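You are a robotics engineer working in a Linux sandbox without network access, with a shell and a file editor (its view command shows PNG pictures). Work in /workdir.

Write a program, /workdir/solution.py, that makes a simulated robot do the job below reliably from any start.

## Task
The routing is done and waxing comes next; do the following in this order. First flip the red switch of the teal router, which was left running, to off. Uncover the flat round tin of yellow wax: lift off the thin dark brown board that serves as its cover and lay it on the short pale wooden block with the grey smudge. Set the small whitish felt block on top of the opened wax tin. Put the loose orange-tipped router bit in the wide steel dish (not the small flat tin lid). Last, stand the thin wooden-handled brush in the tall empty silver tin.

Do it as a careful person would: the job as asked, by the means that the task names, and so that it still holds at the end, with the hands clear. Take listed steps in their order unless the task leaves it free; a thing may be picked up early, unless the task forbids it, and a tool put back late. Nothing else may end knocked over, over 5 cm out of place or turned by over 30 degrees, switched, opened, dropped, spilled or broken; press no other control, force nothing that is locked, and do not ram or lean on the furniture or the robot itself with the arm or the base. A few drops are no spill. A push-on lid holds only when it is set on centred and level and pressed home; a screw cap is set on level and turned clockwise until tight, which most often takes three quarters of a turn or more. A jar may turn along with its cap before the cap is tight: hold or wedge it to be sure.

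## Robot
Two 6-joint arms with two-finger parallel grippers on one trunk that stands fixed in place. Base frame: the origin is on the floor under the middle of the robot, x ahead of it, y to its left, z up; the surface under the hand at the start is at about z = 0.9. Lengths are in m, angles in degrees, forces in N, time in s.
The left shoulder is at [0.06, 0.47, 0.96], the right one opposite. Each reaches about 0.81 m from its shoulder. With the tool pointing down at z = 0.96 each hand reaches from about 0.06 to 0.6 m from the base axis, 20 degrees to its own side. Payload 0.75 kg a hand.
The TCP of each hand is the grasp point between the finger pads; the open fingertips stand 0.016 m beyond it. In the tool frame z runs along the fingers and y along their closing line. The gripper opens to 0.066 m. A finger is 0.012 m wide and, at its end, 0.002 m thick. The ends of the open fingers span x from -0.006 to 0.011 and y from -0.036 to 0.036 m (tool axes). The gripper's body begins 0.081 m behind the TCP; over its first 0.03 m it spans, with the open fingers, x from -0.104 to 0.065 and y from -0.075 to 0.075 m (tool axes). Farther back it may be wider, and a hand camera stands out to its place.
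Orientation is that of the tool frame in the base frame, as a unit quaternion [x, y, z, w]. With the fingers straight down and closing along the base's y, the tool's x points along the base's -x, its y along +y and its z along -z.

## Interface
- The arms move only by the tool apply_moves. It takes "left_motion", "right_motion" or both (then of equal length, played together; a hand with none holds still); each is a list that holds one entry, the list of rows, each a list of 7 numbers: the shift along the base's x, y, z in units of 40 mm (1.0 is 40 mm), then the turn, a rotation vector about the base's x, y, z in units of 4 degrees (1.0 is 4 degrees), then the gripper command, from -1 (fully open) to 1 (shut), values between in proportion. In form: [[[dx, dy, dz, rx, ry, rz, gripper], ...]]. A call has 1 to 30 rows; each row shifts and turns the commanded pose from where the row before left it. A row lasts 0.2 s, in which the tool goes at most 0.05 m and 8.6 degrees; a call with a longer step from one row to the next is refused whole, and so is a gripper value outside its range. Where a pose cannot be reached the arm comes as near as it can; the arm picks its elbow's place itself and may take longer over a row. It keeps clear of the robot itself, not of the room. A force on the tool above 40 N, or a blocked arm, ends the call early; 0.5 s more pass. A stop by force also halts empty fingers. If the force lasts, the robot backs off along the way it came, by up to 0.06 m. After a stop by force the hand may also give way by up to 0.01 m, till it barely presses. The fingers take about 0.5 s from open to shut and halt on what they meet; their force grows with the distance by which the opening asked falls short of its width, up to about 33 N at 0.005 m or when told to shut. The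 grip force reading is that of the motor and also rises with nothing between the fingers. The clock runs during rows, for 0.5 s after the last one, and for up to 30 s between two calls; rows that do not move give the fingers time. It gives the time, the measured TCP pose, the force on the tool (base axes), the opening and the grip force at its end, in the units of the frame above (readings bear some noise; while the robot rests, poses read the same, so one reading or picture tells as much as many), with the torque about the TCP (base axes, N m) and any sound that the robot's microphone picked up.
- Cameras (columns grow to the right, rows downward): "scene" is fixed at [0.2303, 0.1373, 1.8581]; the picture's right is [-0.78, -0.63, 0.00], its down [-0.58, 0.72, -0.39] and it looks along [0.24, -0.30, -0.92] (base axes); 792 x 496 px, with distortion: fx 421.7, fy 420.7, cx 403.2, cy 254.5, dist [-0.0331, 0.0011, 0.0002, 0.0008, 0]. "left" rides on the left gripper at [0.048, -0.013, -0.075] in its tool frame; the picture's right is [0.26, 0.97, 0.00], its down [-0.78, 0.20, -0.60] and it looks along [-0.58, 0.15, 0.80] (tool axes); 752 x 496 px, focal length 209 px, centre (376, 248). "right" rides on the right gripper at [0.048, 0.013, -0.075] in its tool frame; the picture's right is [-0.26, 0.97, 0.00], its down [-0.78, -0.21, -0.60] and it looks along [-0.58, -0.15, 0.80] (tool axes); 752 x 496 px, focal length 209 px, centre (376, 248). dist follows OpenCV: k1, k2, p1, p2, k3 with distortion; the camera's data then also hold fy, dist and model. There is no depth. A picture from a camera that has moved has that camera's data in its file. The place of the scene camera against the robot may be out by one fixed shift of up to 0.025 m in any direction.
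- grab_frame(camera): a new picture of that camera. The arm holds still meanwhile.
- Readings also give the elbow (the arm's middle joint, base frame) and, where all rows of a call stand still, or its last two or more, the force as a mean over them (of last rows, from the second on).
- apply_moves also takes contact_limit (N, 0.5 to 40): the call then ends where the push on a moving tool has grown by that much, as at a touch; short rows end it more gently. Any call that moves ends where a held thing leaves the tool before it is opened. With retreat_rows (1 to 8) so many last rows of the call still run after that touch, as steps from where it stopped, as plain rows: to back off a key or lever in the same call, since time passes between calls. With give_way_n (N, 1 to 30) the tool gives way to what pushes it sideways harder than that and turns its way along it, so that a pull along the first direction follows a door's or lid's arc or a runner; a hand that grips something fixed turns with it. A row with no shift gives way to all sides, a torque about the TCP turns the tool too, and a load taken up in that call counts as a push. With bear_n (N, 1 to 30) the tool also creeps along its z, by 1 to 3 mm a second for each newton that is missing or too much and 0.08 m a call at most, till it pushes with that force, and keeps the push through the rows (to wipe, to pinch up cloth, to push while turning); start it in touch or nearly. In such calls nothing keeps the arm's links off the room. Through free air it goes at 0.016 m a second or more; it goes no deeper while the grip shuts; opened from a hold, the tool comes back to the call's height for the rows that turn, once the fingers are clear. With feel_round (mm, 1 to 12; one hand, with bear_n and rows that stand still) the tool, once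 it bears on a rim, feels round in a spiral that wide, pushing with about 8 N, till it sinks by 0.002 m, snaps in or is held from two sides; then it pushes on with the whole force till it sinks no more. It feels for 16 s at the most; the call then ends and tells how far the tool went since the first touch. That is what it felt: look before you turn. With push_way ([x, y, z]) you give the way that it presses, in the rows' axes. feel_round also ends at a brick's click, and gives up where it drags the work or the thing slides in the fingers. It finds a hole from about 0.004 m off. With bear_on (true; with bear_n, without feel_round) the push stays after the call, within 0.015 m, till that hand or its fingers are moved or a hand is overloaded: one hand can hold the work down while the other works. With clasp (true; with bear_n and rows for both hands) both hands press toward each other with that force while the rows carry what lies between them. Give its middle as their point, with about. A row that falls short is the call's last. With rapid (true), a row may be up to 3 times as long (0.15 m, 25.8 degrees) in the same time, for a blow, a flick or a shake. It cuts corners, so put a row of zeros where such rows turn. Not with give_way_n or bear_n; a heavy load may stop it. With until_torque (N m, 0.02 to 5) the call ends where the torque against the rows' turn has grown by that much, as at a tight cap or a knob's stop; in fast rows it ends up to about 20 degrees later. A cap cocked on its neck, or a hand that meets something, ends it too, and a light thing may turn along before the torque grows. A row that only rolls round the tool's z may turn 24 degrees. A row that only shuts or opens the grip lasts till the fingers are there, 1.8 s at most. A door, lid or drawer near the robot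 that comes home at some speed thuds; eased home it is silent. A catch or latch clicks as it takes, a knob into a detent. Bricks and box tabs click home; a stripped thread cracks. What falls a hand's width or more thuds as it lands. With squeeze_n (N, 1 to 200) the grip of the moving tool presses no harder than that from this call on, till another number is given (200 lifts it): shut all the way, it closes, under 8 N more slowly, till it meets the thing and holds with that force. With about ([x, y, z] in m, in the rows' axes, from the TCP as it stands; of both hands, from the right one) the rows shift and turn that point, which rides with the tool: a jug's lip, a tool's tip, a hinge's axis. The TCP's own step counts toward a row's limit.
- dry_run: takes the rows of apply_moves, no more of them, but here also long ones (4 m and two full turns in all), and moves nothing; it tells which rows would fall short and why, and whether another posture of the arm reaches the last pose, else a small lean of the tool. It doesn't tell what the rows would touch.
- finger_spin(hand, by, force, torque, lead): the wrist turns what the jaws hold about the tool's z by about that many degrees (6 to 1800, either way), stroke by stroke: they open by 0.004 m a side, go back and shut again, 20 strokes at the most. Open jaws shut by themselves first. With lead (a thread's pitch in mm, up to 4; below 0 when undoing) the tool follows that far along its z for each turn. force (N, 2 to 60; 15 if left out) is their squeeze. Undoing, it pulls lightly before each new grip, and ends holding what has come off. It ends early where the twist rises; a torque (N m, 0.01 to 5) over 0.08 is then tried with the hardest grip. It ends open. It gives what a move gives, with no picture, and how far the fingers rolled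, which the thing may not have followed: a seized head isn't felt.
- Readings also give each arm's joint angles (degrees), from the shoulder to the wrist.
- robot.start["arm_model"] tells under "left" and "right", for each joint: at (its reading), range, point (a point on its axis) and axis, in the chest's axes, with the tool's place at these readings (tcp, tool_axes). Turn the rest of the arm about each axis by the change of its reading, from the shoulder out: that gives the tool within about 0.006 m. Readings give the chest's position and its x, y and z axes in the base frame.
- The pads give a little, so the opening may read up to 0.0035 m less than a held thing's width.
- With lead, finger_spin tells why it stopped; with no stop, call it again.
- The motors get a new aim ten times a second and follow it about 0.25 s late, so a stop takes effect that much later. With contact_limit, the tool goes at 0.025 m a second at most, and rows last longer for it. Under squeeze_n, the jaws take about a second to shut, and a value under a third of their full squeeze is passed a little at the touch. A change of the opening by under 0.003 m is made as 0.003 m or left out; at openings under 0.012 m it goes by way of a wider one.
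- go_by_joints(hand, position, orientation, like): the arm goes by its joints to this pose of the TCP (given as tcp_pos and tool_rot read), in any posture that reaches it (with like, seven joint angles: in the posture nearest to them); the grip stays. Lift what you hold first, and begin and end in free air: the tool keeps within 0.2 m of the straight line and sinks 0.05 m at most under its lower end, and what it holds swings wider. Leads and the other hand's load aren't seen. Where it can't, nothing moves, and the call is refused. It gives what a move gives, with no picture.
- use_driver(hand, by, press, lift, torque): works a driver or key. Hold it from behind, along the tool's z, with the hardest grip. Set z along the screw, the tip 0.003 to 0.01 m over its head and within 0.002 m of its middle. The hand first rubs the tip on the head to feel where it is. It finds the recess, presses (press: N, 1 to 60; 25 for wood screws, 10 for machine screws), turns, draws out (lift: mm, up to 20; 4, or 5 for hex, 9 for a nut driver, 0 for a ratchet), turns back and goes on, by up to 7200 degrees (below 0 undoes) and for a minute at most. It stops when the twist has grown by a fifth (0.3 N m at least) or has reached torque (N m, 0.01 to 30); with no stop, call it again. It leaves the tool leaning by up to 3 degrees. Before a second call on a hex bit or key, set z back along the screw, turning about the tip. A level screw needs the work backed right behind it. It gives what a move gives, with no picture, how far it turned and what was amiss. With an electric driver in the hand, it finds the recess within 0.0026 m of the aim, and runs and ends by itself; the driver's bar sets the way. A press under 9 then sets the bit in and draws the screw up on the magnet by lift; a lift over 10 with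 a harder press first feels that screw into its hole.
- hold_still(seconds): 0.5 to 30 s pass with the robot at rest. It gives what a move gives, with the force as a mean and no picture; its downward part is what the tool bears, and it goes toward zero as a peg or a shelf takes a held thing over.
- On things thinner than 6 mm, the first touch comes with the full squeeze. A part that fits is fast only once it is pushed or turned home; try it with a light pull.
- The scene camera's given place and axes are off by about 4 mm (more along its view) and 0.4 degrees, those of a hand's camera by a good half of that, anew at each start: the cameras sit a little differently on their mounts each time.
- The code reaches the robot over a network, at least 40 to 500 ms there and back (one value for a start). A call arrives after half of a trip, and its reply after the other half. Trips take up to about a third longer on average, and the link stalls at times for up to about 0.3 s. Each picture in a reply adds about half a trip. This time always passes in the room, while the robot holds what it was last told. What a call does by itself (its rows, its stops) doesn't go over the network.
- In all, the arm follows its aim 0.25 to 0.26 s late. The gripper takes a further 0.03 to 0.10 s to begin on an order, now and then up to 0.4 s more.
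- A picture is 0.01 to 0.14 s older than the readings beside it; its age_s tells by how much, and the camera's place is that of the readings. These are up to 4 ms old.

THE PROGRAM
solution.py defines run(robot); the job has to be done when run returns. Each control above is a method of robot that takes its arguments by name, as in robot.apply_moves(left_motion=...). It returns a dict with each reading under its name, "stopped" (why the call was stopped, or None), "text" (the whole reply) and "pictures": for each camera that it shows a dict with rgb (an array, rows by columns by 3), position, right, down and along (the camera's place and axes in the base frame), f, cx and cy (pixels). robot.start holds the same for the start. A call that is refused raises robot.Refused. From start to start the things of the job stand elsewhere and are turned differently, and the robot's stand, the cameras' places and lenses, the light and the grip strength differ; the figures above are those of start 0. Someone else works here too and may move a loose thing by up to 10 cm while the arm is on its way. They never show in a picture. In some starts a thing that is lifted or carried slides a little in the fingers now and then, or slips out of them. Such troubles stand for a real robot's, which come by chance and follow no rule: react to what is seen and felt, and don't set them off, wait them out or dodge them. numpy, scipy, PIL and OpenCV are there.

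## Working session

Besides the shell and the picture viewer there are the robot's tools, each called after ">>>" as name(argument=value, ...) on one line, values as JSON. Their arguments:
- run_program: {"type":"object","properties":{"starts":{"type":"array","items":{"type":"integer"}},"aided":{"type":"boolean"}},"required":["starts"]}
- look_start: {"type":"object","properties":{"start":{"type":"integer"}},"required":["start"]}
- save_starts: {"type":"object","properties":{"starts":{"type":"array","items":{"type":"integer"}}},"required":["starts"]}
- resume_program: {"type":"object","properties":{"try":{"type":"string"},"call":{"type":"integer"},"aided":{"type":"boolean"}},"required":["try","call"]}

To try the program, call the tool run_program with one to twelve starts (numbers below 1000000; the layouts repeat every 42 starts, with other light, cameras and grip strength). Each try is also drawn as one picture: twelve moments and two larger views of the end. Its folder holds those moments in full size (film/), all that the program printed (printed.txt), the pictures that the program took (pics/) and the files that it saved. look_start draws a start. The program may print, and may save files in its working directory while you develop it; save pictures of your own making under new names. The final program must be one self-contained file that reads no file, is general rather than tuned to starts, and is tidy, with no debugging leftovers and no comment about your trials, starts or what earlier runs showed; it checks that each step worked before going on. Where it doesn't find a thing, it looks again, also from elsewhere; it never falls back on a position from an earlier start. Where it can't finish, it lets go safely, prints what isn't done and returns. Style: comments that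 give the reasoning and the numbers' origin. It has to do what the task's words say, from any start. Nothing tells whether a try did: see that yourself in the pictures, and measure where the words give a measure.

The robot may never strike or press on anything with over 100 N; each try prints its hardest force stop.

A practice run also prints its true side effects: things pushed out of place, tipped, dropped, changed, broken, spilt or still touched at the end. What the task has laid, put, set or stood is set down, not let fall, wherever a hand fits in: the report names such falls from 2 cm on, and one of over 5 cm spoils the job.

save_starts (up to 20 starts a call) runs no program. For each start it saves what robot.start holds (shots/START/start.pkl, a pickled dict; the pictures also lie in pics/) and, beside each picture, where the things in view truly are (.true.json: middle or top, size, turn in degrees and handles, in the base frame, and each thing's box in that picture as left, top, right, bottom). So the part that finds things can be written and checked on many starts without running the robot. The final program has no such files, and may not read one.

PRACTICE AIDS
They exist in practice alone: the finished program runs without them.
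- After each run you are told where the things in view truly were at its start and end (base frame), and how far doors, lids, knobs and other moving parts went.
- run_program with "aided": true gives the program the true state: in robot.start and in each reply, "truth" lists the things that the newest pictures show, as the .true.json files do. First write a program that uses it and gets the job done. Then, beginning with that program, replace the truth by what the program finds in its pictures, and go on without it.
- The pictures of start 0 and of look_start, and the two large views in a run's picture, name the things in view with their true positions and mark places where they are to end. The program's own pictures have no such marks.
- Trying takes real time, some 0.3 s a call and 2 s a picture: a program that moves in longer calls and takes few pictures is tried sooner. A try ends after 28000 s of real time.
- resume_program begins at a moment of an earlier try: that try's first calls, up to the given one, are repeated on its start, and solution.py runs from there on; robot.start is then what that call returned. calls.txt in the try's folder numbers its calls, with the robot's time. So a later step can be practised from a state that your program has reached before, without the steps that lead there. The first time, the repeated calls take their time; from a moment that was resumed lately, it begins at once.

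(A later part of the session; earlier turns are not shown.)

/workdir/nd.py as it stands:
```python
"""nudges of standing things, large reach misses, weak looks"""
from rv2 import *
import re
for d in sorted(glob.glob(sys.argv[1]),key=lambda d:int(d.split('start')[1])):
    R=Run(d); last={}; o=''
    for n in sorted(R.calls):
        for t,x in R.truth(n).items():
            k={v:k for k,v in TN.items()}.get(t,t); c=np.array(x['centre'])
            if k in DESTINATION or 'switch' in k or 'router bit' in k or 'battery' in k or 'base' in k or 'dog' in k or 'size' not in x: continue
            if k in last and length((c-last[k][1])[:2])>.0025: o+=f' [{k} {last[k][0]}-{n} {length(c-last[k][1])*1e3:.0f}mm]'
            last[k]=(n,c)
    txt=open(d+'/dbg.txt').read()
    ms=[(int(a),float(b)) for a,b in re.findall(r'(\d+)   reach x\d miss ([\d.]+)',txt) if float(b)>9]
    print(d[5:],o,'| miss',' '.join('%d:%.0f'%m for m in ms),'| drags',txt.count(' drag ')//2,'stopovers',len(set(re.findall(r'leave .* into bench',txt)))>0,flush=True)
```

>>> run_program(starts=[228,229,227,223,215,234,235,236,237,238,239,240], aided=true)

```text
start 228: the program ran to its end; ended at 316 s after 161 calls; force stops 0; side effects: none; picture: runs/022_start228/film.png
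truly, at the start (base frame, m): router switch middle [0.504, 0.0, 1.04], turned to 24.0 degrees (shut -24.0, open 24.0); walnut scrap middle [0.46, 0.19, 0.936], turned -90.0 degrees; maple offcut middle [0.681, 0.239, 0.91], turned 118.0 degrees; hard felt block middle [0.552, 0.157, 0.91], turned 165.0 degrees; open wax tin middle [0.46, 0.19, 0.915], turned -90.0 degrees; widest router bit middle [0.418, -0.123, 0.93], turned -112.0 degrees; steel parts dish middle [0.422, -0.341, 0.921], turned -10.0 degrees; glue brush middle [0.385, 0.018, 0.904], turned 28.0 degrees; brush tin middle [0.698, -0.186, 0.942], turned -10.0 degrees; blue-banded battery middle [0.55, 0.0, 1.099], turned -90.0 degrees; plunge router middle [0.55, 0.0, 1.005], turned -90.0 degrees; router base middle [0.549, -0.001, 0.912], slid to -0.0 (shut 0.0, open 0.014)
truly, at the end (base frame, m): router switch middle [0.504, 0.0, 1.03], turned to -24.0 degrees (shut -24.0, open 24.0); walnut scrap middle [0.682, 0.237, 0.926], turned -47.0 degrees; maple offcut middle [0.682, 0.24, 0.91], turned 118.0 degrees; hard felt block middle [0.46, 0.193, 0.94], turned 152.0 degrees; open wax tin middle [0.462, 0.193, 0.915], turned -90.0 degrees; widest router bit middle [0.434, -0.345, 0.923], turned -57.0 degrees; steel parts dish middle [0.422, -0.341, 0.921], turned -10.0 degrees; glue brush middle [0.711, -0.169, 0.978], turned 54.0 degrees; brush tin middle [0.699, -0.186, 0.942], turned -10.0 degrees
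truly, parts that move: router switch turns from -24 (shut) to 24 (open) degrees: 24 at the start, -24 to 24 on the way, -24 at the end; router base slides from 0 (shut) to 14 (open) mm: -0 at the start, -0 to 0.2 on the way, -0 at the end; glue-specked bar clamp trigger turns from 0 (shut) to 20 (open) degrees: -0 at the start, -0 to -0 on the way, -0 at the end; glue-specked bar clamp release lever turns from 0 (shut) to 10 (open) degrees: -0 at the start, -0 to -0 on the way, -0 at the end; glue-specked bar clamp bar slides from 0 (shut) to 198 (open) mm: 115.9 at the start, 115.9 to 115.9 on the way, 115.9 at the end; router bit turns from 0 (shut) to 360 (open) degrees: 165174 at the start, 165174 to 198073 on the way, 198073 at the end
All done.
END sim 307 real 432 cpu 53

start 229: the program ran to its end; ended at 341 s after 156 calls; force stops 0; side effects: none; picture: runs/022_start229/film.png
truly, at the start (base frame, m): router switch middle [0.554, 0.05, 1.04], turned to 24.0 degrees (shut -24.0, open 24.0); walnut scrap middle [0.51, 0.24, 0.936], turned -90.0 degrees; maple offcut middle [0.694, 0.306, 0.91], turned 142.0 degrees; hard felt block middle [0.516, 0.124, 0.91], turned -77.0 degrees; open wax tin middle [0.51, 0.24, 0.915], turned -90.0 degrees; widest router bit middle [0.416, -0.113, 0.93], turned -31.0 degrees; steel parts dish middle [0.46, -0.234, 0.921], turned -19.0 degrees; glue brush middle [0.403, 0.039, 0.904], turned 70.0 degrees; brush tin middle [0.689, -0.245, 0.942], turned -37.0 degrees; blue-banded battery middle [0.6, 0.05, 1.099], turned -90.0 degrees; plunge router middle [0.6, 0.05, 1.005], turned -90.0 degrees; router base middle [0.599, 0.049, 0.912], slid to -0.0 (shut 0.0, open 0.014); wax tin lid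 middle [0.659, -0.425, 0.904], turned -90.0 degrees
truly, at the end (base frame, m): router switch middle [0.554, 0.05, 1.03], turned to -24.0 degrees (shut -24.0, open 24.0); walnut scrap middle [0.695, 0.306, 0.926], turned -37.0 degrees; maple offcut middle [0.692, 0.305, 0.91], turned 143.0 degrees; hard felt block middle [0.512, 0.243, 0.94], turned -45.0 degrees; open wax tin middle [0.513, 0.241, 0.915], turned -91.0 degrees; widest router bit middle [0.465, -0.227, 0.923], turned 149.0 degrees; steel parts dish middle [0.46, -0.234, 0.921], turned -19.0 degrees; glue brush middle [0.689, -0.244, 0.99], turned 63.0 degrees; brush tin middle [0.689, -0.245, 0.942], turned -37.0 degrees; glue-specked bar clamp middle [0.416, 0.686, 0.917], turned -95.0 degrees; glue-specked bar clamp trigger middle [0.429, 0.642, 0.917], turned to -0.0 degrees (shut 0.0, open 20.0); glue-specked bar clamp release lever middle [0.438, 0.679, 0.917], turned to -0.0 degrees (shut 0.0, open 10.0); steel rule middle [0.51, 0.707, 0.921], turned -148.0 degrees; glue-specked bar clamp bar middle [0.55, 0.696, 0.917], slid to 0.1159 (shut 0.0, open 0.198)
truly, parts that move: router switch turns from -24 (shut) to 24 (open) degrees: 24 at the start, -24 to 24 on the way, -24 at the end; router base slides from 0 (shut) to 14 (open) mm: -0 at the start, -0 to 0.3 on the way, -0 at the end; glue-specked bar clamp trigger turns from 0 (shut) to 20 (open) degrees: -0 at the start, -0 to -0 on the way, -0 at the end; glue-specked bar clamp release lever turns from 0 (shut) to 10 (open) degrees: -0 at the start, -0 to -0 on the way, -0 at the end; glue-specked bar clamp bar slides from 0 (shut) to 198 (open) mm: 115.9 at the start, 115.9 to 115.9 on the way, 115.9 at the end; router bit turns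 from 0 (shut) to 360 (open) degrees: 178045 at the start, 178045 to 207785 on the way, 207785 at the end
All done.
END sim 329 real 453 cpu 54

start 227: the program ran to its end; ended at 295 s after 132 calls; force stops 0; side effects: none; picture: runs/022_start227/film.png
truly, at the start (base frame, m): router switch middle [0.554, -0.05, 1.04], turned to 24.0 degrees (shut -24.0, open 24.0); walnut scrap middle [0.51, 0.14, 0.936], turned -90.0 degrees; maple offcut middle [0.703, 0.24, 0.91], turned -150.0 degrees; hard felt block middle [0.588, 0.042, 0.91], turned -16.0 degrees; open wax tin middle [0.51, 0.14, 0.915], turned -90.0 degrees; widest router bit middle [0.484, -0.095, 0.93], turned 68.0 degrees; steel parts dish middle [0.42, -0.346, 0.921], turned -10.0 degrees; glue brush middle [0.404, -0.077, 0.904], turned 101.0 degrees; brush tin middle [0.666, -0.277, 0.942], turned -126.0 degrees; blue-banded battery middle [0.6, -0.05, 1.099], turned -90.0 degrees; plunge router middle [0.6, -0.05, 1.005], turned -90.0 degrees; router base middle [0.599, -0.051, 0.912], slid to -0.0 (shut 0.0, open 0.014)
truly, at the end (base frame, m): router switch middle [0.554, -0.05, 1.03], turned to -24.0 degrees (shut -24.0, open 24.0); walnut scrap middle [0.703, 0.24, 0.926], turned 0.0 degrees; maple offcut middle [0.703, 0.24, 0.91], turned -150.0 degrees; hard felt block middle [0.511, 0.14, 0.94], turned -41.0 degrees; open wax tin middle [0.511, 0.137, 0.915], turned -89.0 degrees; widest router bit middle [0.425, -0.359, 0.923], turned 104.0 degrees; steel parts dish middle [0.42, -0.346, 0.921], turned -10.0 degrees; glue brush middle [0.683, -0.289, 0.978], turned -36.0 degrees; brush tin middle [0.666, -0.277, 0.942], turned -126.0 degrees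; glue-specked bar clamp middle [0.416, 0.586, 0.917], turned -95.0 degrees; glue-specked bar clamp release lever middle [0.438, 0.579, 0.917], turned to -0.0 degrees (shut 0.0, open 10.0); glue-specked bar clamp trigger middle [0.429, 0.542, 0.917], turned to -0.0 degrees (shut 0.0, open 20.0); steel rule middle [0.51, 0.607, 0.921], turned -148.0 degrees; glue-specked bar clamp bar middle [0.55, 0.596, 0.917], slid to 0.1159 (shut 0.0, open 0.198)
truly, parts that move: router switch turns from -24 (shut) to 24 (open) degrees: 24 at the start, -24 to 24 on the way, -24 at the end; router base slides from 0 (shut) to 14 (open) mm: -0 at the start, -0 to 1.8 on the way, -0 at the end; glue-specked bar clamp release lever turns from 0 (shut) to 10 (open) degrees: -0 at the start, -0 to -0 on the way, -0 at the end; glue-specked bar clamp trigger turns from 0 (shut) to 20 (open) degrees: -0 at the start, -0 to -0 on the way, -0 at the end; glue-specked bar clamp bar slides from 0 (shut) to 198 (open) mm: 115.9 at the start, 115.9 to 115.9 on the way, 115.9 at the end; router bit turns from 0 (shut) to 360 (open) degrees: 189220 at the start, 189220 to 230734 on the way, 230734 at the end
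All done.
END sim 286 real 418 cpu 53

start 223: the program ran to its end; ended at 304 s after 138 calls; force stops 0; side effects: none; picture: runs/022_start223/film.png
truly, at the start (base frame, m): router switch middle [0.504, 0.1, 1.04], turned to 24.0 degrees (shut -24.0, open 24.0); walnut scrap middle [0.46, 0.29, 0.936], turned -90.0 degrees; maple offcut middle [0.599, 0.209, 0.91], turned -27.0 degrees; hard felt block middle [0.329, 0.108, 0.91], turned 104.0 degrees; open wax tin middle [0.46, 0.29, 0.915], turned -90.0 degrees; widest router bit middle [0.556, -0.041, 0.93], turned -9.0 degrees; steel parts dish middle [0.406, -0.188, 0.921], turned 123.0 degrees; glue brush middle [0.527, 0.04, 0.904], turned -173.0 degrees; brush tin middle [0.579, -0.105, 0.942], turned -175.0 degrees; blue-banded battery middle [0.55, 0.1, 1.099], turned -90.0 degrees; plunge router middle [0.55, 0.1, 1.005], turned -90.0 degrees; router base middle [0.549, 0.099, 0.912], slid to -0.0 (shut 0.0, open 0.014); wax tin lid middle [0.609, -0.375, 0.904], turned -90.0 degrees
truly, at the end (base frame, m): router switch middle [0.504, 0.1, 1.03], turned to -24.0 degrees (shut -24.0, open 24.0); walnut scrap middle [0.601, 0.209, 0.926], turned -57.0 degrees; maple offcut middle [0.599, 0.209, 0.91], turned -27.0 degrees; hard felt block middle [0.459, 0.29, 0.94], turned 4.0 degrees; open wax tin middle [0.46, 0.29, 0.915], turned -90.0 degrees; widest router bit middle [0.403, -0.179, 0.923], turned -18.0 degrees; steel parts dish middle [0.405, -0.188, 0.921], turned 123.0 degrees; glue brush middle [0.559, -0.109, 0.979], turned -166.0 degrees; brush tin middle [0.579, -0.105, 0.942], turned -176.0 degrees
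truly, parts that move: router switch turns from -24 (shut) to 24 (open) degrees: 24 at the start, -24 to 24 on the way, -24 at the end; router base slides from 0 (shut) to 14 (open) mm: -0 at the start, -0 to 0.8 on the way, -0 at the end; glue-specked bar clamp trigger turns from 0 (shut) to 20 (open) degrees: -0 at the start, -0 to -0 on the way, -0 at the end; glue-specked bar clamp release lever turns from 0 (shut) to 10 (open) degrees: -0 at the start, -0 to -0 on the way, -0 at the end; glue-specked bar clamp bar slides from 0 (shut) to 198 (open) mm: 115.9 at the start, 115.9 to 115.9 on the way, 115.9 at the end; router bit turns from 0 (shut) to 360 (open) degrees: 195041 at the start, 195041 to 230002 on the way, 230002 at the end
All done.
END sim 294 real 419 cpu 50

start 215: the program ran to its end; ended at 280 s after 130 calls; force stops 0; side effects: none; picture: runs/022_start215/film.png
truly, at the start (base frame, m): router switch middle [0.454, -0.05, 1.04], turned to 24.0 degrees (shut -24.0, open 24.0); walnut scrap middle [0.41, 0.14, 0.936], turned -90.0 degrees; maple offcut middle [0.531, 0.187, 0.91], turned -84.0 degrees; hard felt block middle [0.379, -0.012, 0.91], turned 2.0 degrees; open wax tin middle [0.41, 0.14, 0.915], turned -90.0 degrees; widest router bit middle [0.44, -0.245, 0.93], turned 171.0 degrees; steel parts dish middle [0.379, -0.364, 0.921], turned 95.0 degrees; glue brush middle [0.363, -0.096, 0.904], turned -152.0 degrees; brush tin middle [0.533, -0.226, 0.942], turned -55.0 degrees; blue-banded battery middle [0.5, -0.05, 1.099], turned -90.0 degrees; glue-specked bar clamp trigger middle [0.329, 0.542, 0.917], turned to -0.0 degrees (shut 0.0, open 20.0); glue-specked bar clamp release lever middle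 [0.338, 0.579, 0.917], turned to -0.0 degrees (shut 0.0, open 10.0); glue-specked bar clamp middle [0.316, 0.586, 0.917], turned -95.0 degrees; plunge router middle [0.5, -0.05, 1.005], turned -90.0 degrees; steel rule middle [0.41, 0.607, 0.921], turned -148.0 degrees; glue-specked bar clamp bar middle [0.45, 0.596, 0.917], slid to 0.1159 (shut 0.0, open 0.198)
truly, at the end (base frame, m): router switch middle [0.454, -0.05, 1.03], turned to -24.0 degrees (shut -24.0, open 24.0); walnut scrap middle [0.53, 0.182, 0.926], turned -80.0 degrees; maple offcut middle [0.531, 0.187, 0.91], turned -84.0 degrees; hard felt block middle [0.41, 0.137, 0.94], turned -23.0 degrees; open wax tin middle [0.41, 0.14, 0.915], turned -90.0 degrees; widest router bit middle [0.377, -0.372, 0.923], turned -16.0 degrees; steel parts dish middle [0.379, -0.364, 0.921], turned 95.0 degrees; glue brush middle [0.536, -0.223, 0.99], turned 6.0 degrees; brush tin middle [0.533, -0.226, 0.942], turned -55.0 degrees; wax tin lid middle [0.559, -0.525, 0.904], turned -90.0 degrees
truly, parts that move: router switch turns from -24 (shut) to 24 (open) degrees: 24 at the start, -24 to 24 on the way, -24 at the end; glue-specked bar clamp trigger turns from 0 (shut) to 20 (open) degrees: -0 at the start, -0 to -0 on the way, -0 at the end; glue-specked bar clamp release lever turns from 0 (shut) to 10 (open) degrees: -0 at the start, -0 to -0 on the way, -0 at the end; glue-specked bar clamp bar slides from 0 (shut) to 198 (open) mm: 115.9 at the start, 115.9 to 115.9 on the way, 115.9 at the end; router bit turns from 0 (shut) to 360 (open) degrees: 31437.1 at the start, 31437.1 to 195679 on the way, 195679 at the end; router base slides from 0 (shut) to 14 (open) mm: -0 at the start, -0 to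 1.1 on the way, -0 at the end; third cabinet top drawer slides from 0 (shut) to 380 (open) mm: -0 at the start, -0 to -0 on the way, -0 at the end
All done.
END sim 269 real 397 cpu 46

start 234: the program ran to its end; ended at 265 s after 128 calls; force stops 0; side effects: none; picture: runs/022_start234/film.png
truly, at the start (base frame, m): router switch middle [0.454, 0.0, 1.04], turned to 24.0 degrees (shut -24.0, open 24.0); walnut scrap middle [0.41, 0.19, 0.936], turned -90.0 degrees; maple offcut middle [0.536, 0.308, 0.91], turned 4.0 degrees; hard felt block middle [0.318, 0.15, 0.91], turned -129.0 degrees; open wax tin middle [0.41, 0.19, 0.915], turned -90.0 degrees; widest router bit middle [0.298, -0.207, 0.93], turned -8.0 degrees; steel parts dish middle [0.333, -0.356, 0.921], turned -155.0 degrees; glue brush middle [0.358, -0.05, 0.904], turned -150.0 degrees; brush tin middle [0.606, -0.129, 0.942], turned 16.0 degrees; blue-banded battery middle [0.5, 0.0, 1.099], turned -90.0 degrees; plunge router middle [0.5, 0.0, 1.005], turned -90.0 degrees; router base middle [0.499, -0.001, 0.912], slid to -0.0 (shut 0.0, open 0.014)
truly, at the end (base frame, m): router switch middle [0.454, 0.0, 1.03], turned to -24.0 degrees (shut -24.0, open 24.0); walnut scrap middle [0.538, 0.315, 0.926], turned -176.0 degrees; maple offcut middle [0.536, 0.308, 0.91], turned 4.0 degrees; hard felt block middle [0.409, 0.191, 0.94], turned 169.0 degrees; open wax tin middle [0.41, 0.19, 0.915], turned -90.0 degrees; widest router bit middle [0.341, -0.367, 0.923], turned -19.0 degrees; steel parts dish middle [0.333, -0.356, 0.921], turned -155.0 degrees; glue brush middle [0.606, -0.126, 0.99], turned -118.0 degrees; brush tin middle [0.606, -0.129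, 0.942], turned 16.0 degrees
truly, parts that move: router switch turns from -24 (shut) to 24 (open) degrees: 24 at the start, -24 to 24 on the way, -24 at the end; router base slides from 0 (shut) to 14 (open) mm: -0 at the start, -0 to 0.8 on the way, -0 at the end; glue-specked bar clamp trigger turns from 0 (shut) to 20 (open) degrees: -0 at the start, -0 to -0 on the way, -0 at the end; glue-specked bar clamp release lever turns from 0 (shut) to 10 (open) degrees: -0 at the start, -0 to -0 on the way, -0 at the end; glue-specked bar clamp bar slides from 0 (shut) to 198 (open) mm: 115.9 at the start, 115.9 to 115.9 on the way, 115.9 at the end; router bit turns from 0 (shut) to 360 (open) degrees: 161448 at the start, 161448 to 198140 on the way, 198140 at the end
All done.
END sim 257 real 377 cpu 42

start 235: the program ran to its end; ended at 338 s after 153 calls; force stops 0; side effects: none; picture: runs/022_start235/film.png
truly, at the start (base frame, m): router switch middle [0.504, 0.1, 1.04], turned to 24.0 degrees (shut -24.0, open 24.0); walnut scrap middle [0.46, 0.29, 0.936], turned -90.0 degrees; maple offcut middle [0.634, 0.299, 0.91], turned 64.0 degrees; hard felt block middle [0.471, 0.065, 0.91], turned -179.0 degrees; open wax tin middle [0.46, 0.29, 0.915], turned -90.0 degrees; widest router bit middle [0.51, -0.146, 0.93], turned 92.0 degrees; steel parts dish middle [0.38, -0.237, 0.921], turned 116.0 degrees; glue brush middle [0.349, 0.028, 0.904], turned -64.0 degrees; brush tin middle [0.583, -0.061, 0.942], turned -114.0 degrees; glue-specked bar clamp middle [0.366, 0.736, 0.917], turned -95.0 degrees; glue-specked bar clamp trigger middle [0.379, 0.692, 0.917], turned to -0.0 degrees (shut 0.0, open 20.0); glue-specked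 bar clamp release lever middle [0.388, 0.729, 0.917], turned to -0.0 degrees (shut 0.0, open 10.0); steel rule middle [0.46, 0.757, 0.921], turned -148.0 degrees; glue-specked bar clamp bar middle [0.5, 0.746, 0.917], slid to 0.1159 (shut 0.0, open 0.198); wax tin lid middle [0.609, -0.375, 0.904], turned -90.0 degrees
truly, at the end (base frame, m): router switch middle [0.504, 0.1, 1.03], turned to -24.0 degrees (shut -24.0, open 24.0); walnut scrap middle [0.635, 0.299, 0.926], turned -162.0 degrees; maple offcut middle [0.634, 0.299, 0.91], turned 64.0 degrees; hard felt block middle [0.463, 0.287, 0.94], turned 139.0 degrees; open wax tin middle [0.461, 0.289, 0.915], turned -91.0 degrees; widest router bit middle [0.383, -0.234, 0.923], turned -77.0 degrees; steel parts dish middle [0.38, -0.237, 0.921], turned 117.0 degrees; glue brush middle [0.583, -0.062, 0.99], turned 85.0 degrees; brush tin middle [0.583, -0.061, 0.942], turned -114.0 degrees; glue-specked bar clamp bar middle [0.5, 0.746, 0.917], slid to 0.1159 (shut 0.0, open 0.198)
truly, parts that move: router switch turns from -24 (shut) to 24 (open) degrees: 24 at the start, -24 to 24 on the way, -24 at the end; glue-specked bar clamp trigger turns from 0 (shut) to 20 (open) degrees: -0 at the start, -0 to -0 on the way, -0 at the end; glue-specked bar clamp release lever turns from 0 (shut) to 10 (open) degrees: -0 at the start, -0 to -0 on the way, -0 at the end; glue-specked bar clamp bar slides from 0 (shut) to 198 (open) mm: 115.9 at the start, 115.9 to 115.9 on the way, 115.9 at the end; router base slides from 0 (shut) to 14 (open) mm: -0 at the start, -0 to 2.4 on the way, -0 at the end; router bit turns from 0 (shut) to 360 (open) degrees: 156759 at the start, 156759 to 196809 on the way,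 196809 at the end; third cabinet top drawer slides from 0 (shut) to 380 (open) mm: -0 at the start, -0 to -0 on the way, -0 at the end
   STOPPED 39 stopped in row 14 (left hand): the held thing left the tool; the commanded pose 
All done.
END sim 332 real 462 cpu 47

start 236: the program ran to its end; ended at 322 s after 178 calls; force stops 0; side effects: none; picture: runs/022_start236/film.png
truly, at the start (base frame, m): router switch middle [0.504, -0.05, 1.04], turned to 24.0 degrees (shut -24.0, open 24.0); walnut scrap middle [0.46, 0.14, 0.936], turned -90.0 degrees; maple offcut middle [0.718, 0.253, 0.91], turned 161.0 degrees; hard felt block middle [0.478, -0.046, 0.91], turned 102.0 degrees; open wax tin middle [0.46, 0.14, 0.915], turned -90.0 degrees; widest router bit middle [0.432, -0.194, 0.93], turned -9.0 degrees; steel parts dish middle [0.374, -0.332, 0.921], turned -54.0 degrees; glue brush middle [0.493, -0.141, 0.904], turned -173.0 degrees; brush tin middle [0.626, -0.377, 0.942], turned -103.0 degrees; glue-specked bar clamp trigger middle [0.379, 0.542, 0.917], turned to -0.0 degrees (shut 0.0, open 20.0); glue-specked bar clamp middle [0.366, 0.586, 0.917], turned -95.0 degrees; glue-specked bar clamp release lever middle [0.388, 0.579, 0.917], turned to -0.0 degrees (shut 0.0, open 10.0); blue-banded battery middle [0.55, -0.05, 1.099], turned -90.0 degrees; steel rule middle [0.46, 0.607, 0.921], turned -148.0 degrees; glue-specked bar clamp bar middle [0.5, 0.596, 0.917], slid to 0.1159 (shut 0.0, open 0.198); plunge router middle [0.55, -0.05, 1.005], turned -90.0 degrees
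truly, at the end (base frame, m): router switch middle [0.504, -0.05, 1.03], turned to -24.0 degrees (shut -24.0, open 24.0); walnut scrap middle [0.717, 0.259, 0.926], turned -18.0 degrees; maple offcut middle [0.713, 0.255, 0.91], turned 162.0 degrees; hard felt block middle [0.462, 0.14, 0.94], turned 108.0 degrees; open wax tin middle [0.46, 0.14, 0.915], turned -90.0 degrees; widest router bit middle [0.378, -0.328, 0.923], turned 106.0 degrees; steel parts dish middle [0.374, -0.332, 0.921], turned -54.0 degrees; glue brush middle [0.617, -0.396, 0.979], turned -114.0 degrees; brush tin middle [0.626, -0.377, 0.942], turned -103.0 degrees
truly, parts that move: router switch turns from -24 (shut) to 24 (open) degrees: 24 at the start, -24 to 24 on the way, -24 at the end; glue-specked bar clamp trigger turns from 0 (shut) to 20 (open) degrees: -0 at the start, -0 to -0 on the way, -0 at the end; glue-specked bar clamp release lever turns from 0 (shut) to 10 (open) degrees: -0 at the start, -0 to -0 on the way, -0 at the end; glue-specked bar clamp bar slides from 0 (shut) to 198 (open) mm: 115.9 at the start, 115.9 to 115.9 on the way, 115.9 at the end; router base slides from 0 (shut) to 14 (open) mm: -0 at the start, -0 to 1.7 on the way, -0 at the end; router bit turns from 0 (shut) to 360 (open) degrees: 144154 at the start, 144154 to 176721 on the way, 176721 at the end
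All done.
END sim 313 real 454 cpu 65

start 237: the program ran to its end; ended at 380 s after 161 calls; force stops 0; side effects: none; picture: runs/022_start237/film.png
truly, at the start (base frame, m): router switch middle [0.504, 0.0, 1.04], turned to 24.0 degrees (shut -24.0, open 24.0); walnut scrap middle [0.46, 0.19, 0.936], turned -90.0 degrees; maple offcut middle [0.684, 0.258, 0.91], turned 6.0 degrees; hard felt block middle [0.492, 0.082, 0.91], turned -67.0 degrees; open wax tin middle [0.46, 0.19, 0.915], turned -90.0 degrees; widest router bit middle [0.525, -0.142, 0.93], turned -2.0 degrees; steel parts dish middle [0.461, -0.272, 0.921], turned -141.0 degrees; glue brush middle [0.316, -0.013, 0.904], turned -97.0 degrees; brush tin middle [0.66, -0.274, 0.942], turned -78.0 degrees; glue-specked bar clamp trigger middle [0.379, 0.592, 0.917], turned to -0.0 degrees (shut 0.0, open 20.0); glue-specked bar clamp middle [0.366, 0.636, 0.917], turned -95.0 degrees; glue-specked bar clamp release lever middle [0.388, 0.629, 0.917], turned to -0.0 degrees (shut 0.0, open 10.0); blue-banded battery middle [0.55, 0.0, 1.099], turned -90.0 degrees; plunge router middle [0.55, 0.0, 1.005], turned -90.0 degrees; steel rule middle [0.46, 0.657, 0.921], turned -148.0 degrees; glue-specked bar clamp bar middle [0.5, 0.646, 0.917], slid to 0.1159 (shut 0.0, open 0.198)
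truly, at the end (base frame, m): router switch middle [0.504, 0.0, 1.03], turned to -24.0 degrees (shut -24.0, open 24.0); walnut scrap middle [0.679, 0.256, 0.926], turned 6.0 degrees; maple offcut middle [0.684, 0.258, 0.91], turned 6.0 degrees; hard felt block middle [0.461, 0.187, 0.94], turned -5.0 degrees; open wax tin middle [0.461, 0.189, 0.915], turned -89.0 degrees; widest router bit middle [0.464, -0.278, 0.923], turned 14.0 degrees; steel parts dish middle [0.461, -0.272, 0.921], turned -141.0 degrees; glue brush middle [0.659, -0.276, 0.99], turned -118.0 degrees; brush tin middle [0.66, -0.274, 0.942], turned -78.0 degrees
truly, parts that move: router switch turns from -24 (shut) to 24 (open) degrees: 24 at the start, -24 to 24 on the way, -24 at the end; glue-specked bar clamp trigger turns from 0 (shut) to 20 (open) degrees: -0 at the start, -0 to -0 on the way, -0 at the end; glue-specked bar clamp release lever turns from 0 (shut) to 10 (open) degrees: -0 at the start, -0 to -0 on the way, -0 at the end; glue-specked bar clamp bar slides from 0 (shut) to 198 (open) mm: 115.9 at the start, 115.9 to 115.9 on the way, 115.9 at the end; router base slides from 0 (shut) to 14 (open) mm: -0 at the start, -0 to -0 on the way, -0 at the end; router bit turns from 0 (shut) to 360 (open) degrees: 161049 at the start, 161049 to 195612 on the way, 195612 at the end
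All done.
END sim 372 real 509 cpu 51

start 238: the program ran to its end; ended at 250 s after 126 calls; force stops 0; side effects: none; picture: runs/022_start238/film.png
truly, at the start (base frame, m): router switch middle [0.504, 0.0, 1.04], turned to 24.0 degrees (shut -24.0, open 24.0); walnut scrap middle [0.46, 0.19, 0.936], turned -90.0 degrees; maple offcut middle [0.721, 0.289, 0.91], turned 30.0 degrees; hard felt block middle [0.465, 0.001, 0.91], turned 26.0 degrees; open wax tin middle [0.46, 0.19, 0.915], turned -90.0 degrees; widest router bit middle [0.533, -0.154, 0.93], turned -91.0 degrees; steel parts dish middle [0.401, -0.368, 0.921], turned 23.0 degrees; glue brush middle [0.359, -0.169, 0.904], turned 132.0 degrees; brush tin middle [0.631, -0.174, 0.942], turned 87.0 degrees; glue-specked bar clamp trigger middle [0.379, 0.592, 0.917], turned to -0.0 degrees (shut 0.0, open 20.0); glue-specked bar clamp middle [0.366, 0.636, 0.917], turned -95.0 degrees; glue-specked bar clamp release lever middle [0.388, 0.629, 0.917], turned to -0.0 degrees (shut 0.0, open 10.0); blue-banded battery middle [0.55, 0.0, 1.099], turned -90.0 degrees; steel rule middle [0.46, 0.657, 0.921], turned -148.0 degrees; plunge router middle [0.55, 0.0, 1.005], turned -90.0 degrees; glue-specked bar clamp bar middle [0.5, 0.646, 0.917], slid to 0.1159 (shut 0.0, open 0.198)
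truly, at the end (base frame, m): router switch middle [0.504, 0.0, 1.03], turned to -24.0 degrees (shut -24.0, open 24.0); walnut scrap middle [0.699, 0.277, 0.926], turned 0.0 degrees; maple offcut middle [0.721, 0.289, 0.91], turned 30.0 degrees; hard felt block middle [0.461, 0.193, 0.94], turned -5.0 degrees; open wax tin middle [0.458, 0.193, 0.915], turned -88.0 degrees; widest router bit middle [0.411, -0.366, 0.923], turned 132.0 degrees; steel parts dish middle [0.401, -0.368, 0.921], turned 23.0 degrees; glue brush middle [0.631, -0.173, 0.99], turned 74.0 degrees; brush tin middle [0.631, -0.174, 0.942], turned 87.0 degrees; glue-specked bar clamp middle [0.366, 0.636, 0.917], turned -95.0 degrees; glue-specked bar clamp trigger middle [0.379, 0.592, 0.917], turned to -0.0 degrees (shut 0.0, open 20.0); glue-specked bar clamp release lever middle [0.388, 0.629, 0.917], turned to -0.0 degrees (shut 0.0, open 10.0); steel rule middle [0.46, 0.657, 0.921], turned -148.0 degrees; glue-specked bar clamp bar middle [0.5, 0.646, 0.917], slid to 0.1159 (shut 0.0, open 0.198)
truly, parts that move: router switch turns from -24 (shut) to 24 (open) degrees: 24 at the start, -24 to 24 on the way, -24 at the end; glue-specked bar clamp trigger turns from 0 (shut) to 20 (open) degrees: -0 at the start, -0 to -0 on the way, -0 at the end; glue-specked bar clamp release lever turns from 0 (shut) to 10 (open) degrees: -0 at the start, -0 to -0 on the way, -0 at the end; glue-specked bar clamp bar slides from 0 (shut) to 198 (open) mm: 115.9 at the start, 115.9 to 115.9 on the way, 115.9 at the end; router base slides from 0 (shut) to 14 (open) mm: -0 at the start, -0 to 1.2 on the way, -0 at the end; router bit turns from 0 (shut) to 360 (open) degrees: 147679 at the start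, 147679 to 177120 on the way, 177120 at the end
All done.
END sim 242 real 351 cpu 42

start 239: the program ran to its end; ended at 301 s after 137 calls; force stops 0; side effects: none; picture: runs/022_start239/film.png
truly, at the start (base frame, m): router switch middle [0.454, 0.05, 1.04], turned to 24.0 degrees (shut -24.0, open 24.0); walnut scrap middle [0.41, 0.24, 0.936], turned -90.0 degrees; maple offcut middle [0.648, 0.322, 0.91], turned -171.0 degrees; hard felt block middle [0.416, 0.067, 0.91], turned -57.0 degrees; open wax tin middle [0.41, 0.24, 0.915], turned -90.0 degrees; widest router bit middle [0.487, -0.08, 0.93], turned -34.0 degrees; steel parts dish middle [0.367, -0.253, 0.921], turned -49.0 degrees; glue brush middle [0.258, -0.027, 0.904], turned 91.0 degrees; brush tin middle [0.601, -0.188, 0.942], turned 61.0 degrees; blue-banded battery middle [0.5, 0.05, 1.099], turned -90.0 degrees; plunge router middle [0.5, 0.05, 1.005], turned -90.0 degrees; router base middle [0.499, 0.049, 0.912], slid to -0.0 (shut 0.0, open 0.014)
truly, at the end (base frame, m): router switch middle [0.454, 0.05, 1.03], turned to -24.0 degrees (shut -24.0, open 24.0); walnut scrap middle [0.637, 0.333, 0.926], turned 14.0 degrees; maple offcut middle [0.648, 0.322, 0.91], turned -171.0 degrees; hard felt block middle [0.414, 0.239, 0.94], turned -4.0 degrees; open wax tin middle [0.411, 0.24, 0.915], turned -90.0 degrees; widest router bit middle [0.367, -0.261, 0.923], turned 0.0 degrees; steel parts dish middle [0.367, -0.253, 0.921], turned -49.0 degrees; glue brush middle [0.607, -0.168, 0.978], turned 75.0 degrees; brush tin middle [0.601, -0.188, 0.942], turned 62.0 degrees; glue-specked bar clamp trigger middle [0.329, 0.642, 0.917], turned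 to -0.0 degrees (shut 0.0, open 20.0); glue-specked bar clamp middle [0.316, 0.686, 0.917], turned -95.0 degrees; glue-specked bar clamp release lever middle [0.338, 0.679, 0.917], turned to -0.0 degrees (shut 0.0, open 10.0); steel rule middle [0.41, 0.707, 0.921], turned -148.0 degrees; glue-specked bar clamp bar middle [0.45, 0.696, 0.917], slid to 0.1159 (shut 0.0, open 0.198)
truly, parts that move: router switch turns from -24 (shut) to 24 (open) degrees: 24 at the start, -24 to 24 on the way, -24 at the end; router base slides from 0 (shut) to 14 (open) mm: -0 at the start, -0 to 2.3 on the way, -0 at the end; glue-specked bar clamp trigger turns from 0 (shut) to 20 (open) degrees: -0 at the start, -0 to -0 on the way, -0 at the end; glue-specked bar clamp release lever turns from 0 (shut) to 10 (open) degrees: -0 at the start, -0 to -0 on the way, -0 at the end; glue-specked bar clamp bar slides from 0 (shut) to 198 (open) mm: 115.9 at the start, 115.9 to 115.9 on the way, 115.9 at the end; router bit turns from 0 (shut) to 360 (open) degrees: 167202 at the start, 167202 to 203129 on the way, 203129 at the end
All done.
END sim 291 real 421 cpu 50

start 240: the program ran to its end; ended at 337 s after 166 calls; force stops 0; side effects: none; picture: runs/022_start240/film.png
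truly, at the start (base frame, m): router switch middle [0.554, 0.05, 1.04], turned to 24.0 degrees (shut -24.0, open 24.0); walnut scrap middle [0.51, 0.24, 0.936], turned -90.0 degrees; maple offcut middle [0.719, 0.284, 0.91], turned 172.0 degrees; hard felt block middle [0.565, 0.141, 0.91], turned 77.0 degrees; open wax tin middle [0.51, 0.24, 0.915], turned -90.0 degrees; widest router bit middle [0.554, -0.075, 0.93], turned 94.0 degrees; steel parts dish middle [0.476, -0.289, 0.921], turned 0.0 degrees; glue brush middle [0.439, 0.042, 0.904], turned 5.0 degrees; brush tin middle [0.694, -0.147, 0.942], turned 81.0 degrees; blue-banded battery middle [0.6, 0.05, 1.099], turned -90.0 degrees; plunge router middle [0.6, 0.05, 1.005], turned -90.0 degrees; router base middle [0.599, 0.049, 0.912], slid to -0.0 (shut 0.0, open 0.014); wax tin lid middle [0.659, -0.425, 0.904], turned -90.0 degrees
truly, at the end (base frame, m): router switch middle [0.554, 0.049, 1.03], turned to -24.0 degrees (shut -24.0, open 24.0); walnut scrap middle [0.72, 0.283, 0.926], turned -9.0 degrees; maple offcut middle [0.719, 0.284, 0.91], turned 172.0 degrees; hard felt block middle [0.485, 0.309, 0.94], turned -44.0 degrees; open wax tin middle [0.485, 0.307, 0.915], turned -90.0 degrees; widest router bit middle [0.481, -0.283, 0.923], turned -91.0 degrees; steel parts dish middle [0.476, -0.289, 0.921], turned 0.0 degrees; glue brush middle [0.678, -0.161, 0.979], turned -136.0 degrees; brush tin middle [0.694, -0.147, 0.942], turned 81.0 degrees; glue-specked bar clamp middle [0.416, 0.686, 0.917], turned -95.0 degrees; glue-specked bar clamp trigger middle [0.429, 0.642, 0.917], turned to -0.0 degrees (shut 0.0, open 20.0); glue-specked bar clamp release lever middle [0.438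, 0.679, 0.917], turned to -0.0 degrees (shut 0.0, open 10.0); steel rule middle [0.51, 0.707, 0.921], turned -148.0 degrees; glue-specked bar clamp bar middle [0.55, 0.696, 0.917], slid to 0.1159 (shut 0.0, open 0.198)
truly, parts that move: router switch turns from -24 (shut) to 24 (open) degrees: 24 at the start, -24 to 24 on the way, -24 at the end; router base slides from 0 (shut) to 14 (open) mm: -0 at the start, -0 to 0.1 on the way, -0 at the end; glue-specked bar clamp trigger turns from 0 (shut) to 20 (open) degrees: -0 at the start, -0 to -0 on the way, -0 at the end; glue-specked bar clamp release lever turns from 0 (shut) to 10 (open) degrees: -0 at the start, -0 to -0 on the way, -0 at the end; glue-specked bar clamp bar slides from 0 (shut) to 198 (open) mm: 115.9 at the start, 115.9 to 115.9 on the way, 115.9 at the end; router bit turns from 0 (shut) to 360 (open) degrees: 164375 at the start, 164375 to 187231 on the way, 187231 at the end; third cabinet top drawer slides from 0 (shut) to 380 (open) mm: -0 at the start, -0 to -0 on the way, -0 at the end
All done.
END sim 329 real 459 cpu 50
```

```bash
cd /workdir && export OMP_NUM_THREADS=1 && python3 nd.py 'runs/022_*'; grep -H "TROUBLE\|borne" runs/022_*/dbg.txt | cut -c6-120; ./dd 022.239 22 52 "board block"; ./dd 022.236 28 80 "board block" | grep -v "reach x"
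```

```text
022_start215  | miss  | drags 0 stopovers False
022_start223  | miss  | drags 0 stopovers False
022_start227  [wax tin 67-68 4mm] | miss 121:12 | drags 0 stopovers False
022_start228  [wax tin 71-72 4mm] | miss  | drags 0 stopovers True
022_start229  [block 47-48 3mm] | miss  | drags 0 stopovers True
022_start234  | miss  | drags 0 stopovers False
022_start235  | miss  | drags 0 stopovers False
022_start236  [block 50-51 5mm] [thin maple shelf 73-78 11mm] [thin maple shelf 79-80 11mm] | miss 49:9 72:10 | drags 0 stopovers False
022_start237  | miss  | drags 0 stopovers False
022_start238  [wax tin 71-72 3mm] | miss  | drags 0 stopovers False
022_start239  | miss  | drags 0 stopovers False
022_start240  [wax tin 46-47 59mm] [wax tin 47-48 3mm] [wax tin 48-49 10mm] [wax tin 79-80 6mm] | miss  | drags 1 stopovers True
022_start215/dbg.txt: 45   borne 14.9
022_start223/dbg.txt: 74   borne 16.0
022_start227/dbg.txt: 69   borne 15.9
022_start227/dbg.txt:120   borne 14.2
022_start228/dbg.txt: 48   borne 12.7
022_start228/dbg.txt:123   borne 13.5
022_start228/dbg.txt:139   borne 17.5
022_start229/dbg.txt: 47   borne 13.2
022_start229/dbg.txt: 71   borne 13.3
022_start229/dbg.txt:119   borne 16.1
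022_start229/dbg.txt:132   borne 14.4
022_start234/dbg.txt: 68   borne 16.7
022_start235/dbg.txt: 90   borne 12.5
022_start236/dbg.txt:156   borne 14.1
022_start238/dbg.txt: 70   borne 12.9
022_start239/dbg.txt: 50   borne 12.2
022_start239/dbg.txt: 78   borne 12.7
022_start240/dbg.txt: 78   borne 16.1
 25 t60 look left 0.2s
 27 t67 look scene 0.3s board 0.90/1.0 mv1 e[-1 1 0]
 27 pick board left cost 0.4 az -89 tilt 24 q [ 22 8 106 26 59 100] into block leg [ 0 0 62] 0.1s
 29 t72 look left 0.1s board 0.79/1.0 mv3 e[ 0 -1 0]
 29 pick board left cost 0.6 az -90 tilt 24 q [ 22 8 106 26 59 100] into block leg [ 0 0 62] 0.1s
 30 reach x1 miss 2.4 [-2. 0.2 1. ]
 31 t74 look left 0.1s board 0.76/1.0 mv1 e[ 0 -1 1]
 32 reach x1 miss 0.6 [-0.2 -0.3 0.1]
 33 shut 48.9
 36 t81 look left 0.1s board 0.80/1.0 mv4 e[1 3 3]
 36 leave left cost 0.4 az 9 tilt 23 q [ 17 39 59 -11 62 -150] into block leg [ 0 0 62] 0.0s
 39 t92 look left 0.2s board 0.83/1.0 mv2 e[1 5 2] block 0.77/0.8 mv2 e[2 5 0]
 39 leave left cost 0.5 az 9 tilt 23 q [ 17 38 59 -11 62 -149] into block leg [ 0 0 62] 0.0s
 41 t95 look left 0.1s board 0.82/1.0 mv2 e[0 5 0] block? 0.00/0.0 mv0 e[2 5 0]
 42 t95 look scene 0.7s board 0.49/0.4 mv4 e[2 4 1] block 0.45/0.3 mv17 e[-6 11 0]
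 42 leave left cost 1.4 az 15 tilt 21 q [ 17 38 60 -12 64 -141] into block leg [ 0 0 62] 0.0s
 44 t98 look left 0.2s board 0.80/1.0 mv3 e[1 4 1] block? 0.00/0.0 mv0 e[-7 11 0]
 45 t98 look scene 0.2s board? 0.50/0.1 mv0 e[1 5 1] block 0.37/0.2 mv7 e[-10 14 0]
 45 leave left cost 0.6 az 13 tilt 23 q [ 17 35 65 -13 60 -144] into block leg [ 0 0 62] 0.0s
 46 reach x1 miss 2.5 [ 0.3 -2.2 -0.5]
 47 reach x1 miss 2.7 [0.4 1.4 1.8]
 48 t104 look left 0.1s board 0.81/1.0 mv1 e[1 4 1] block? 0.00/0.0 mv0 e[-10 14 0]
 49 t104 look scene 0.2s board 0.56/0.3 mv2 e[2 3 1] block 0.67/0.1 mv10 e[-12 23 0]
 50 borne 12.2
 50 reach x1 miss 3.2 [ 0.5 -0.1 2.7]
 28 t64 look scene 0.4s board 0.87/1.0 mv1 e[ 8 -2 0] block 0.81/1.0 mv1 e[16 -3 0]
 28 pick board left cost 2.8 az -90 tilt 48 q [ 23 23 92 55 57 -96] into block leg [ 0 0 62] 0.3s
 30 t70 look left 0.1s board 0.90/1.0 mv3 e[9 0 0]
 30 pick board left cost 2.9 az -90 tilt 48 q [ 23 23 92 55 57 -96] into block leg [ 0 0 62] 0.1s
 32 t71 look left 0.1s board 0.85/1.0 mv1 e[9 0 1]
 34 shut 49.0
 37 t78 look left 0.1s board 0.66/1.0 mv1 e[8 1 0]
 37 leave left cost 0.6 az -19 tilt 48 q [18 45 55 2 32 -3] into block leg [-35 12 45] 0.0s
 39 t83 look left 0.1s board 0.76/1.0 mv7 e[ 7 -2 3] block? 0.60/0.6 mv1 e[15 -4 0]
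 40 t83 look scene 0.2s board 0.89/0.4 mv4 e[ 9 -3 3] block 0.81/1.0 mv0 e[15 -4 0]
 40 leave left cost 0.9 az -18 tilt 47 q [18 45 55 -1 33 -1] into block leg [-35 11 46] 0.0s
 42 t85 look left 0.1s board 0.64/1.0 mv3 e[ 8 -2 4] block? 0.07/0.2 mv0 e[15 -4 0]
 43 t85 look scene 0.2s board 0.62/0.3 mv6 e[11 -1 5] block 0.57/0.3 mv7 e[14 -8 0]
 43 leave left cost 1.8 az -13 tilt 45 q [20 47 51 -9 37 10] into block leg [-35 8 47] 0.0s
 46 t91 look left 0.1s board 0.67/1.0 mv4 e[10 -1 5] block? 0.00/0.0 mv0 e[14 -8 0]
 47 t91 look scene 0.3s board 0.62/0.3 mv3 e[11 -1 7] block 0.64/0.2 mv10 e[ 13 -16 0]
 52 t98 look left 0.1s board 0.95/1.0 mv7 e[14 -6 9]
 54 t103 look scene 1.0s board 0.91/1.0 mv7 e[11 0 9] block 0.53/0.7 mv21 e[12 0 0]
 54 pick board left cost 5.7 az -14 tilt 42 q [20 42 56 -6 40 10] into block leg [-32 8 49] 0.4s
 54 pick board left cost 4.1 az -14 tilt 50 q [20 43 59 -9 29 13] into bench leg [ 0 0 62] 0.1s
 56 t109 look left 0.2s board 0.96/1.0 mv6 e[15 -3 11]
 56 pick board left cost 5.3 az -14 tilt 42 q [20 44 53 -6 41 10] into block leg [-33 8 49] 0.2s
 56 pick board left cost 4.0 az -14 tilt 42 q [20 44 53 -6 41 10] into bench leg [-33 8 49] 0.1s
 58 t112 look left 0.1s board 0.95/1.0 mv1 e[14 -3 11]
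 61 shut 49.0
 64 t120 look left 0.1s board 0.83/1.0 mv3 e[13 -3 10]
 64 leave left cost 1.1 az -19 tilt 40 q [18 43 56 1 41 -1] into block leg [-31 10 50] 0.0s
 66 t122 look left 0.2s board 0.80/1.0 mv4 e[11 -5 7] block 0.76/0.7 mv7 e[17 0 0]
 66 leave left cost 1.6 az -17 tilt 40 q [18 44 53 -1 43 2] into block leg [-31 9 50] 0.0s
 68 t124 look left 0.6s board 0.78/1.0 mv0 e[12 -3 7] block 0.55/0.3 mv2 e[18 -2 0]
 68 leave left cost 1.2 az -18 tilt 40 q [18 44 53 0 42 1] into block leg [-31 10 50] 0.0s
 70 t128 look left 0.1s board 0.86/1.0 mv1 e[13 -3 7] block 0.50/0.2 mv3 e[16 0 0]
 75 t134 look left 0.1s board 0.95/1.0 mv2 e[12 -1 6]
 77 t139 look scene 1.0s board 0.90/1.0 mv2 e[11 0 7] block 0.60/0.9 mv3 e[16 -2 0]
 77 pick board left cost 7.1 az -18 tilt 49 q [18 44 58 0 29 1] into block leg [ 0 0 62] 0.3s
 77 pick board left cost 5.2 az -18 tilt 41 q [18 43 55 0 41 0] into bench leg [-31 10 50] 0.2s
 79 t146 look left 0.1s board 0.93/1.0 mv2 e[12 -2 7]
 79 pick board left cost 6.7 az -18 tilt 49 q [18 44 58 0 29 0] into block leg [ 0 0 62] 0.2s
 79 pick board left cost 4.9 az -18 tilt 49 q [18 44 58 0 29 0] into bench leg [ 0 0 62] 0.1s
```

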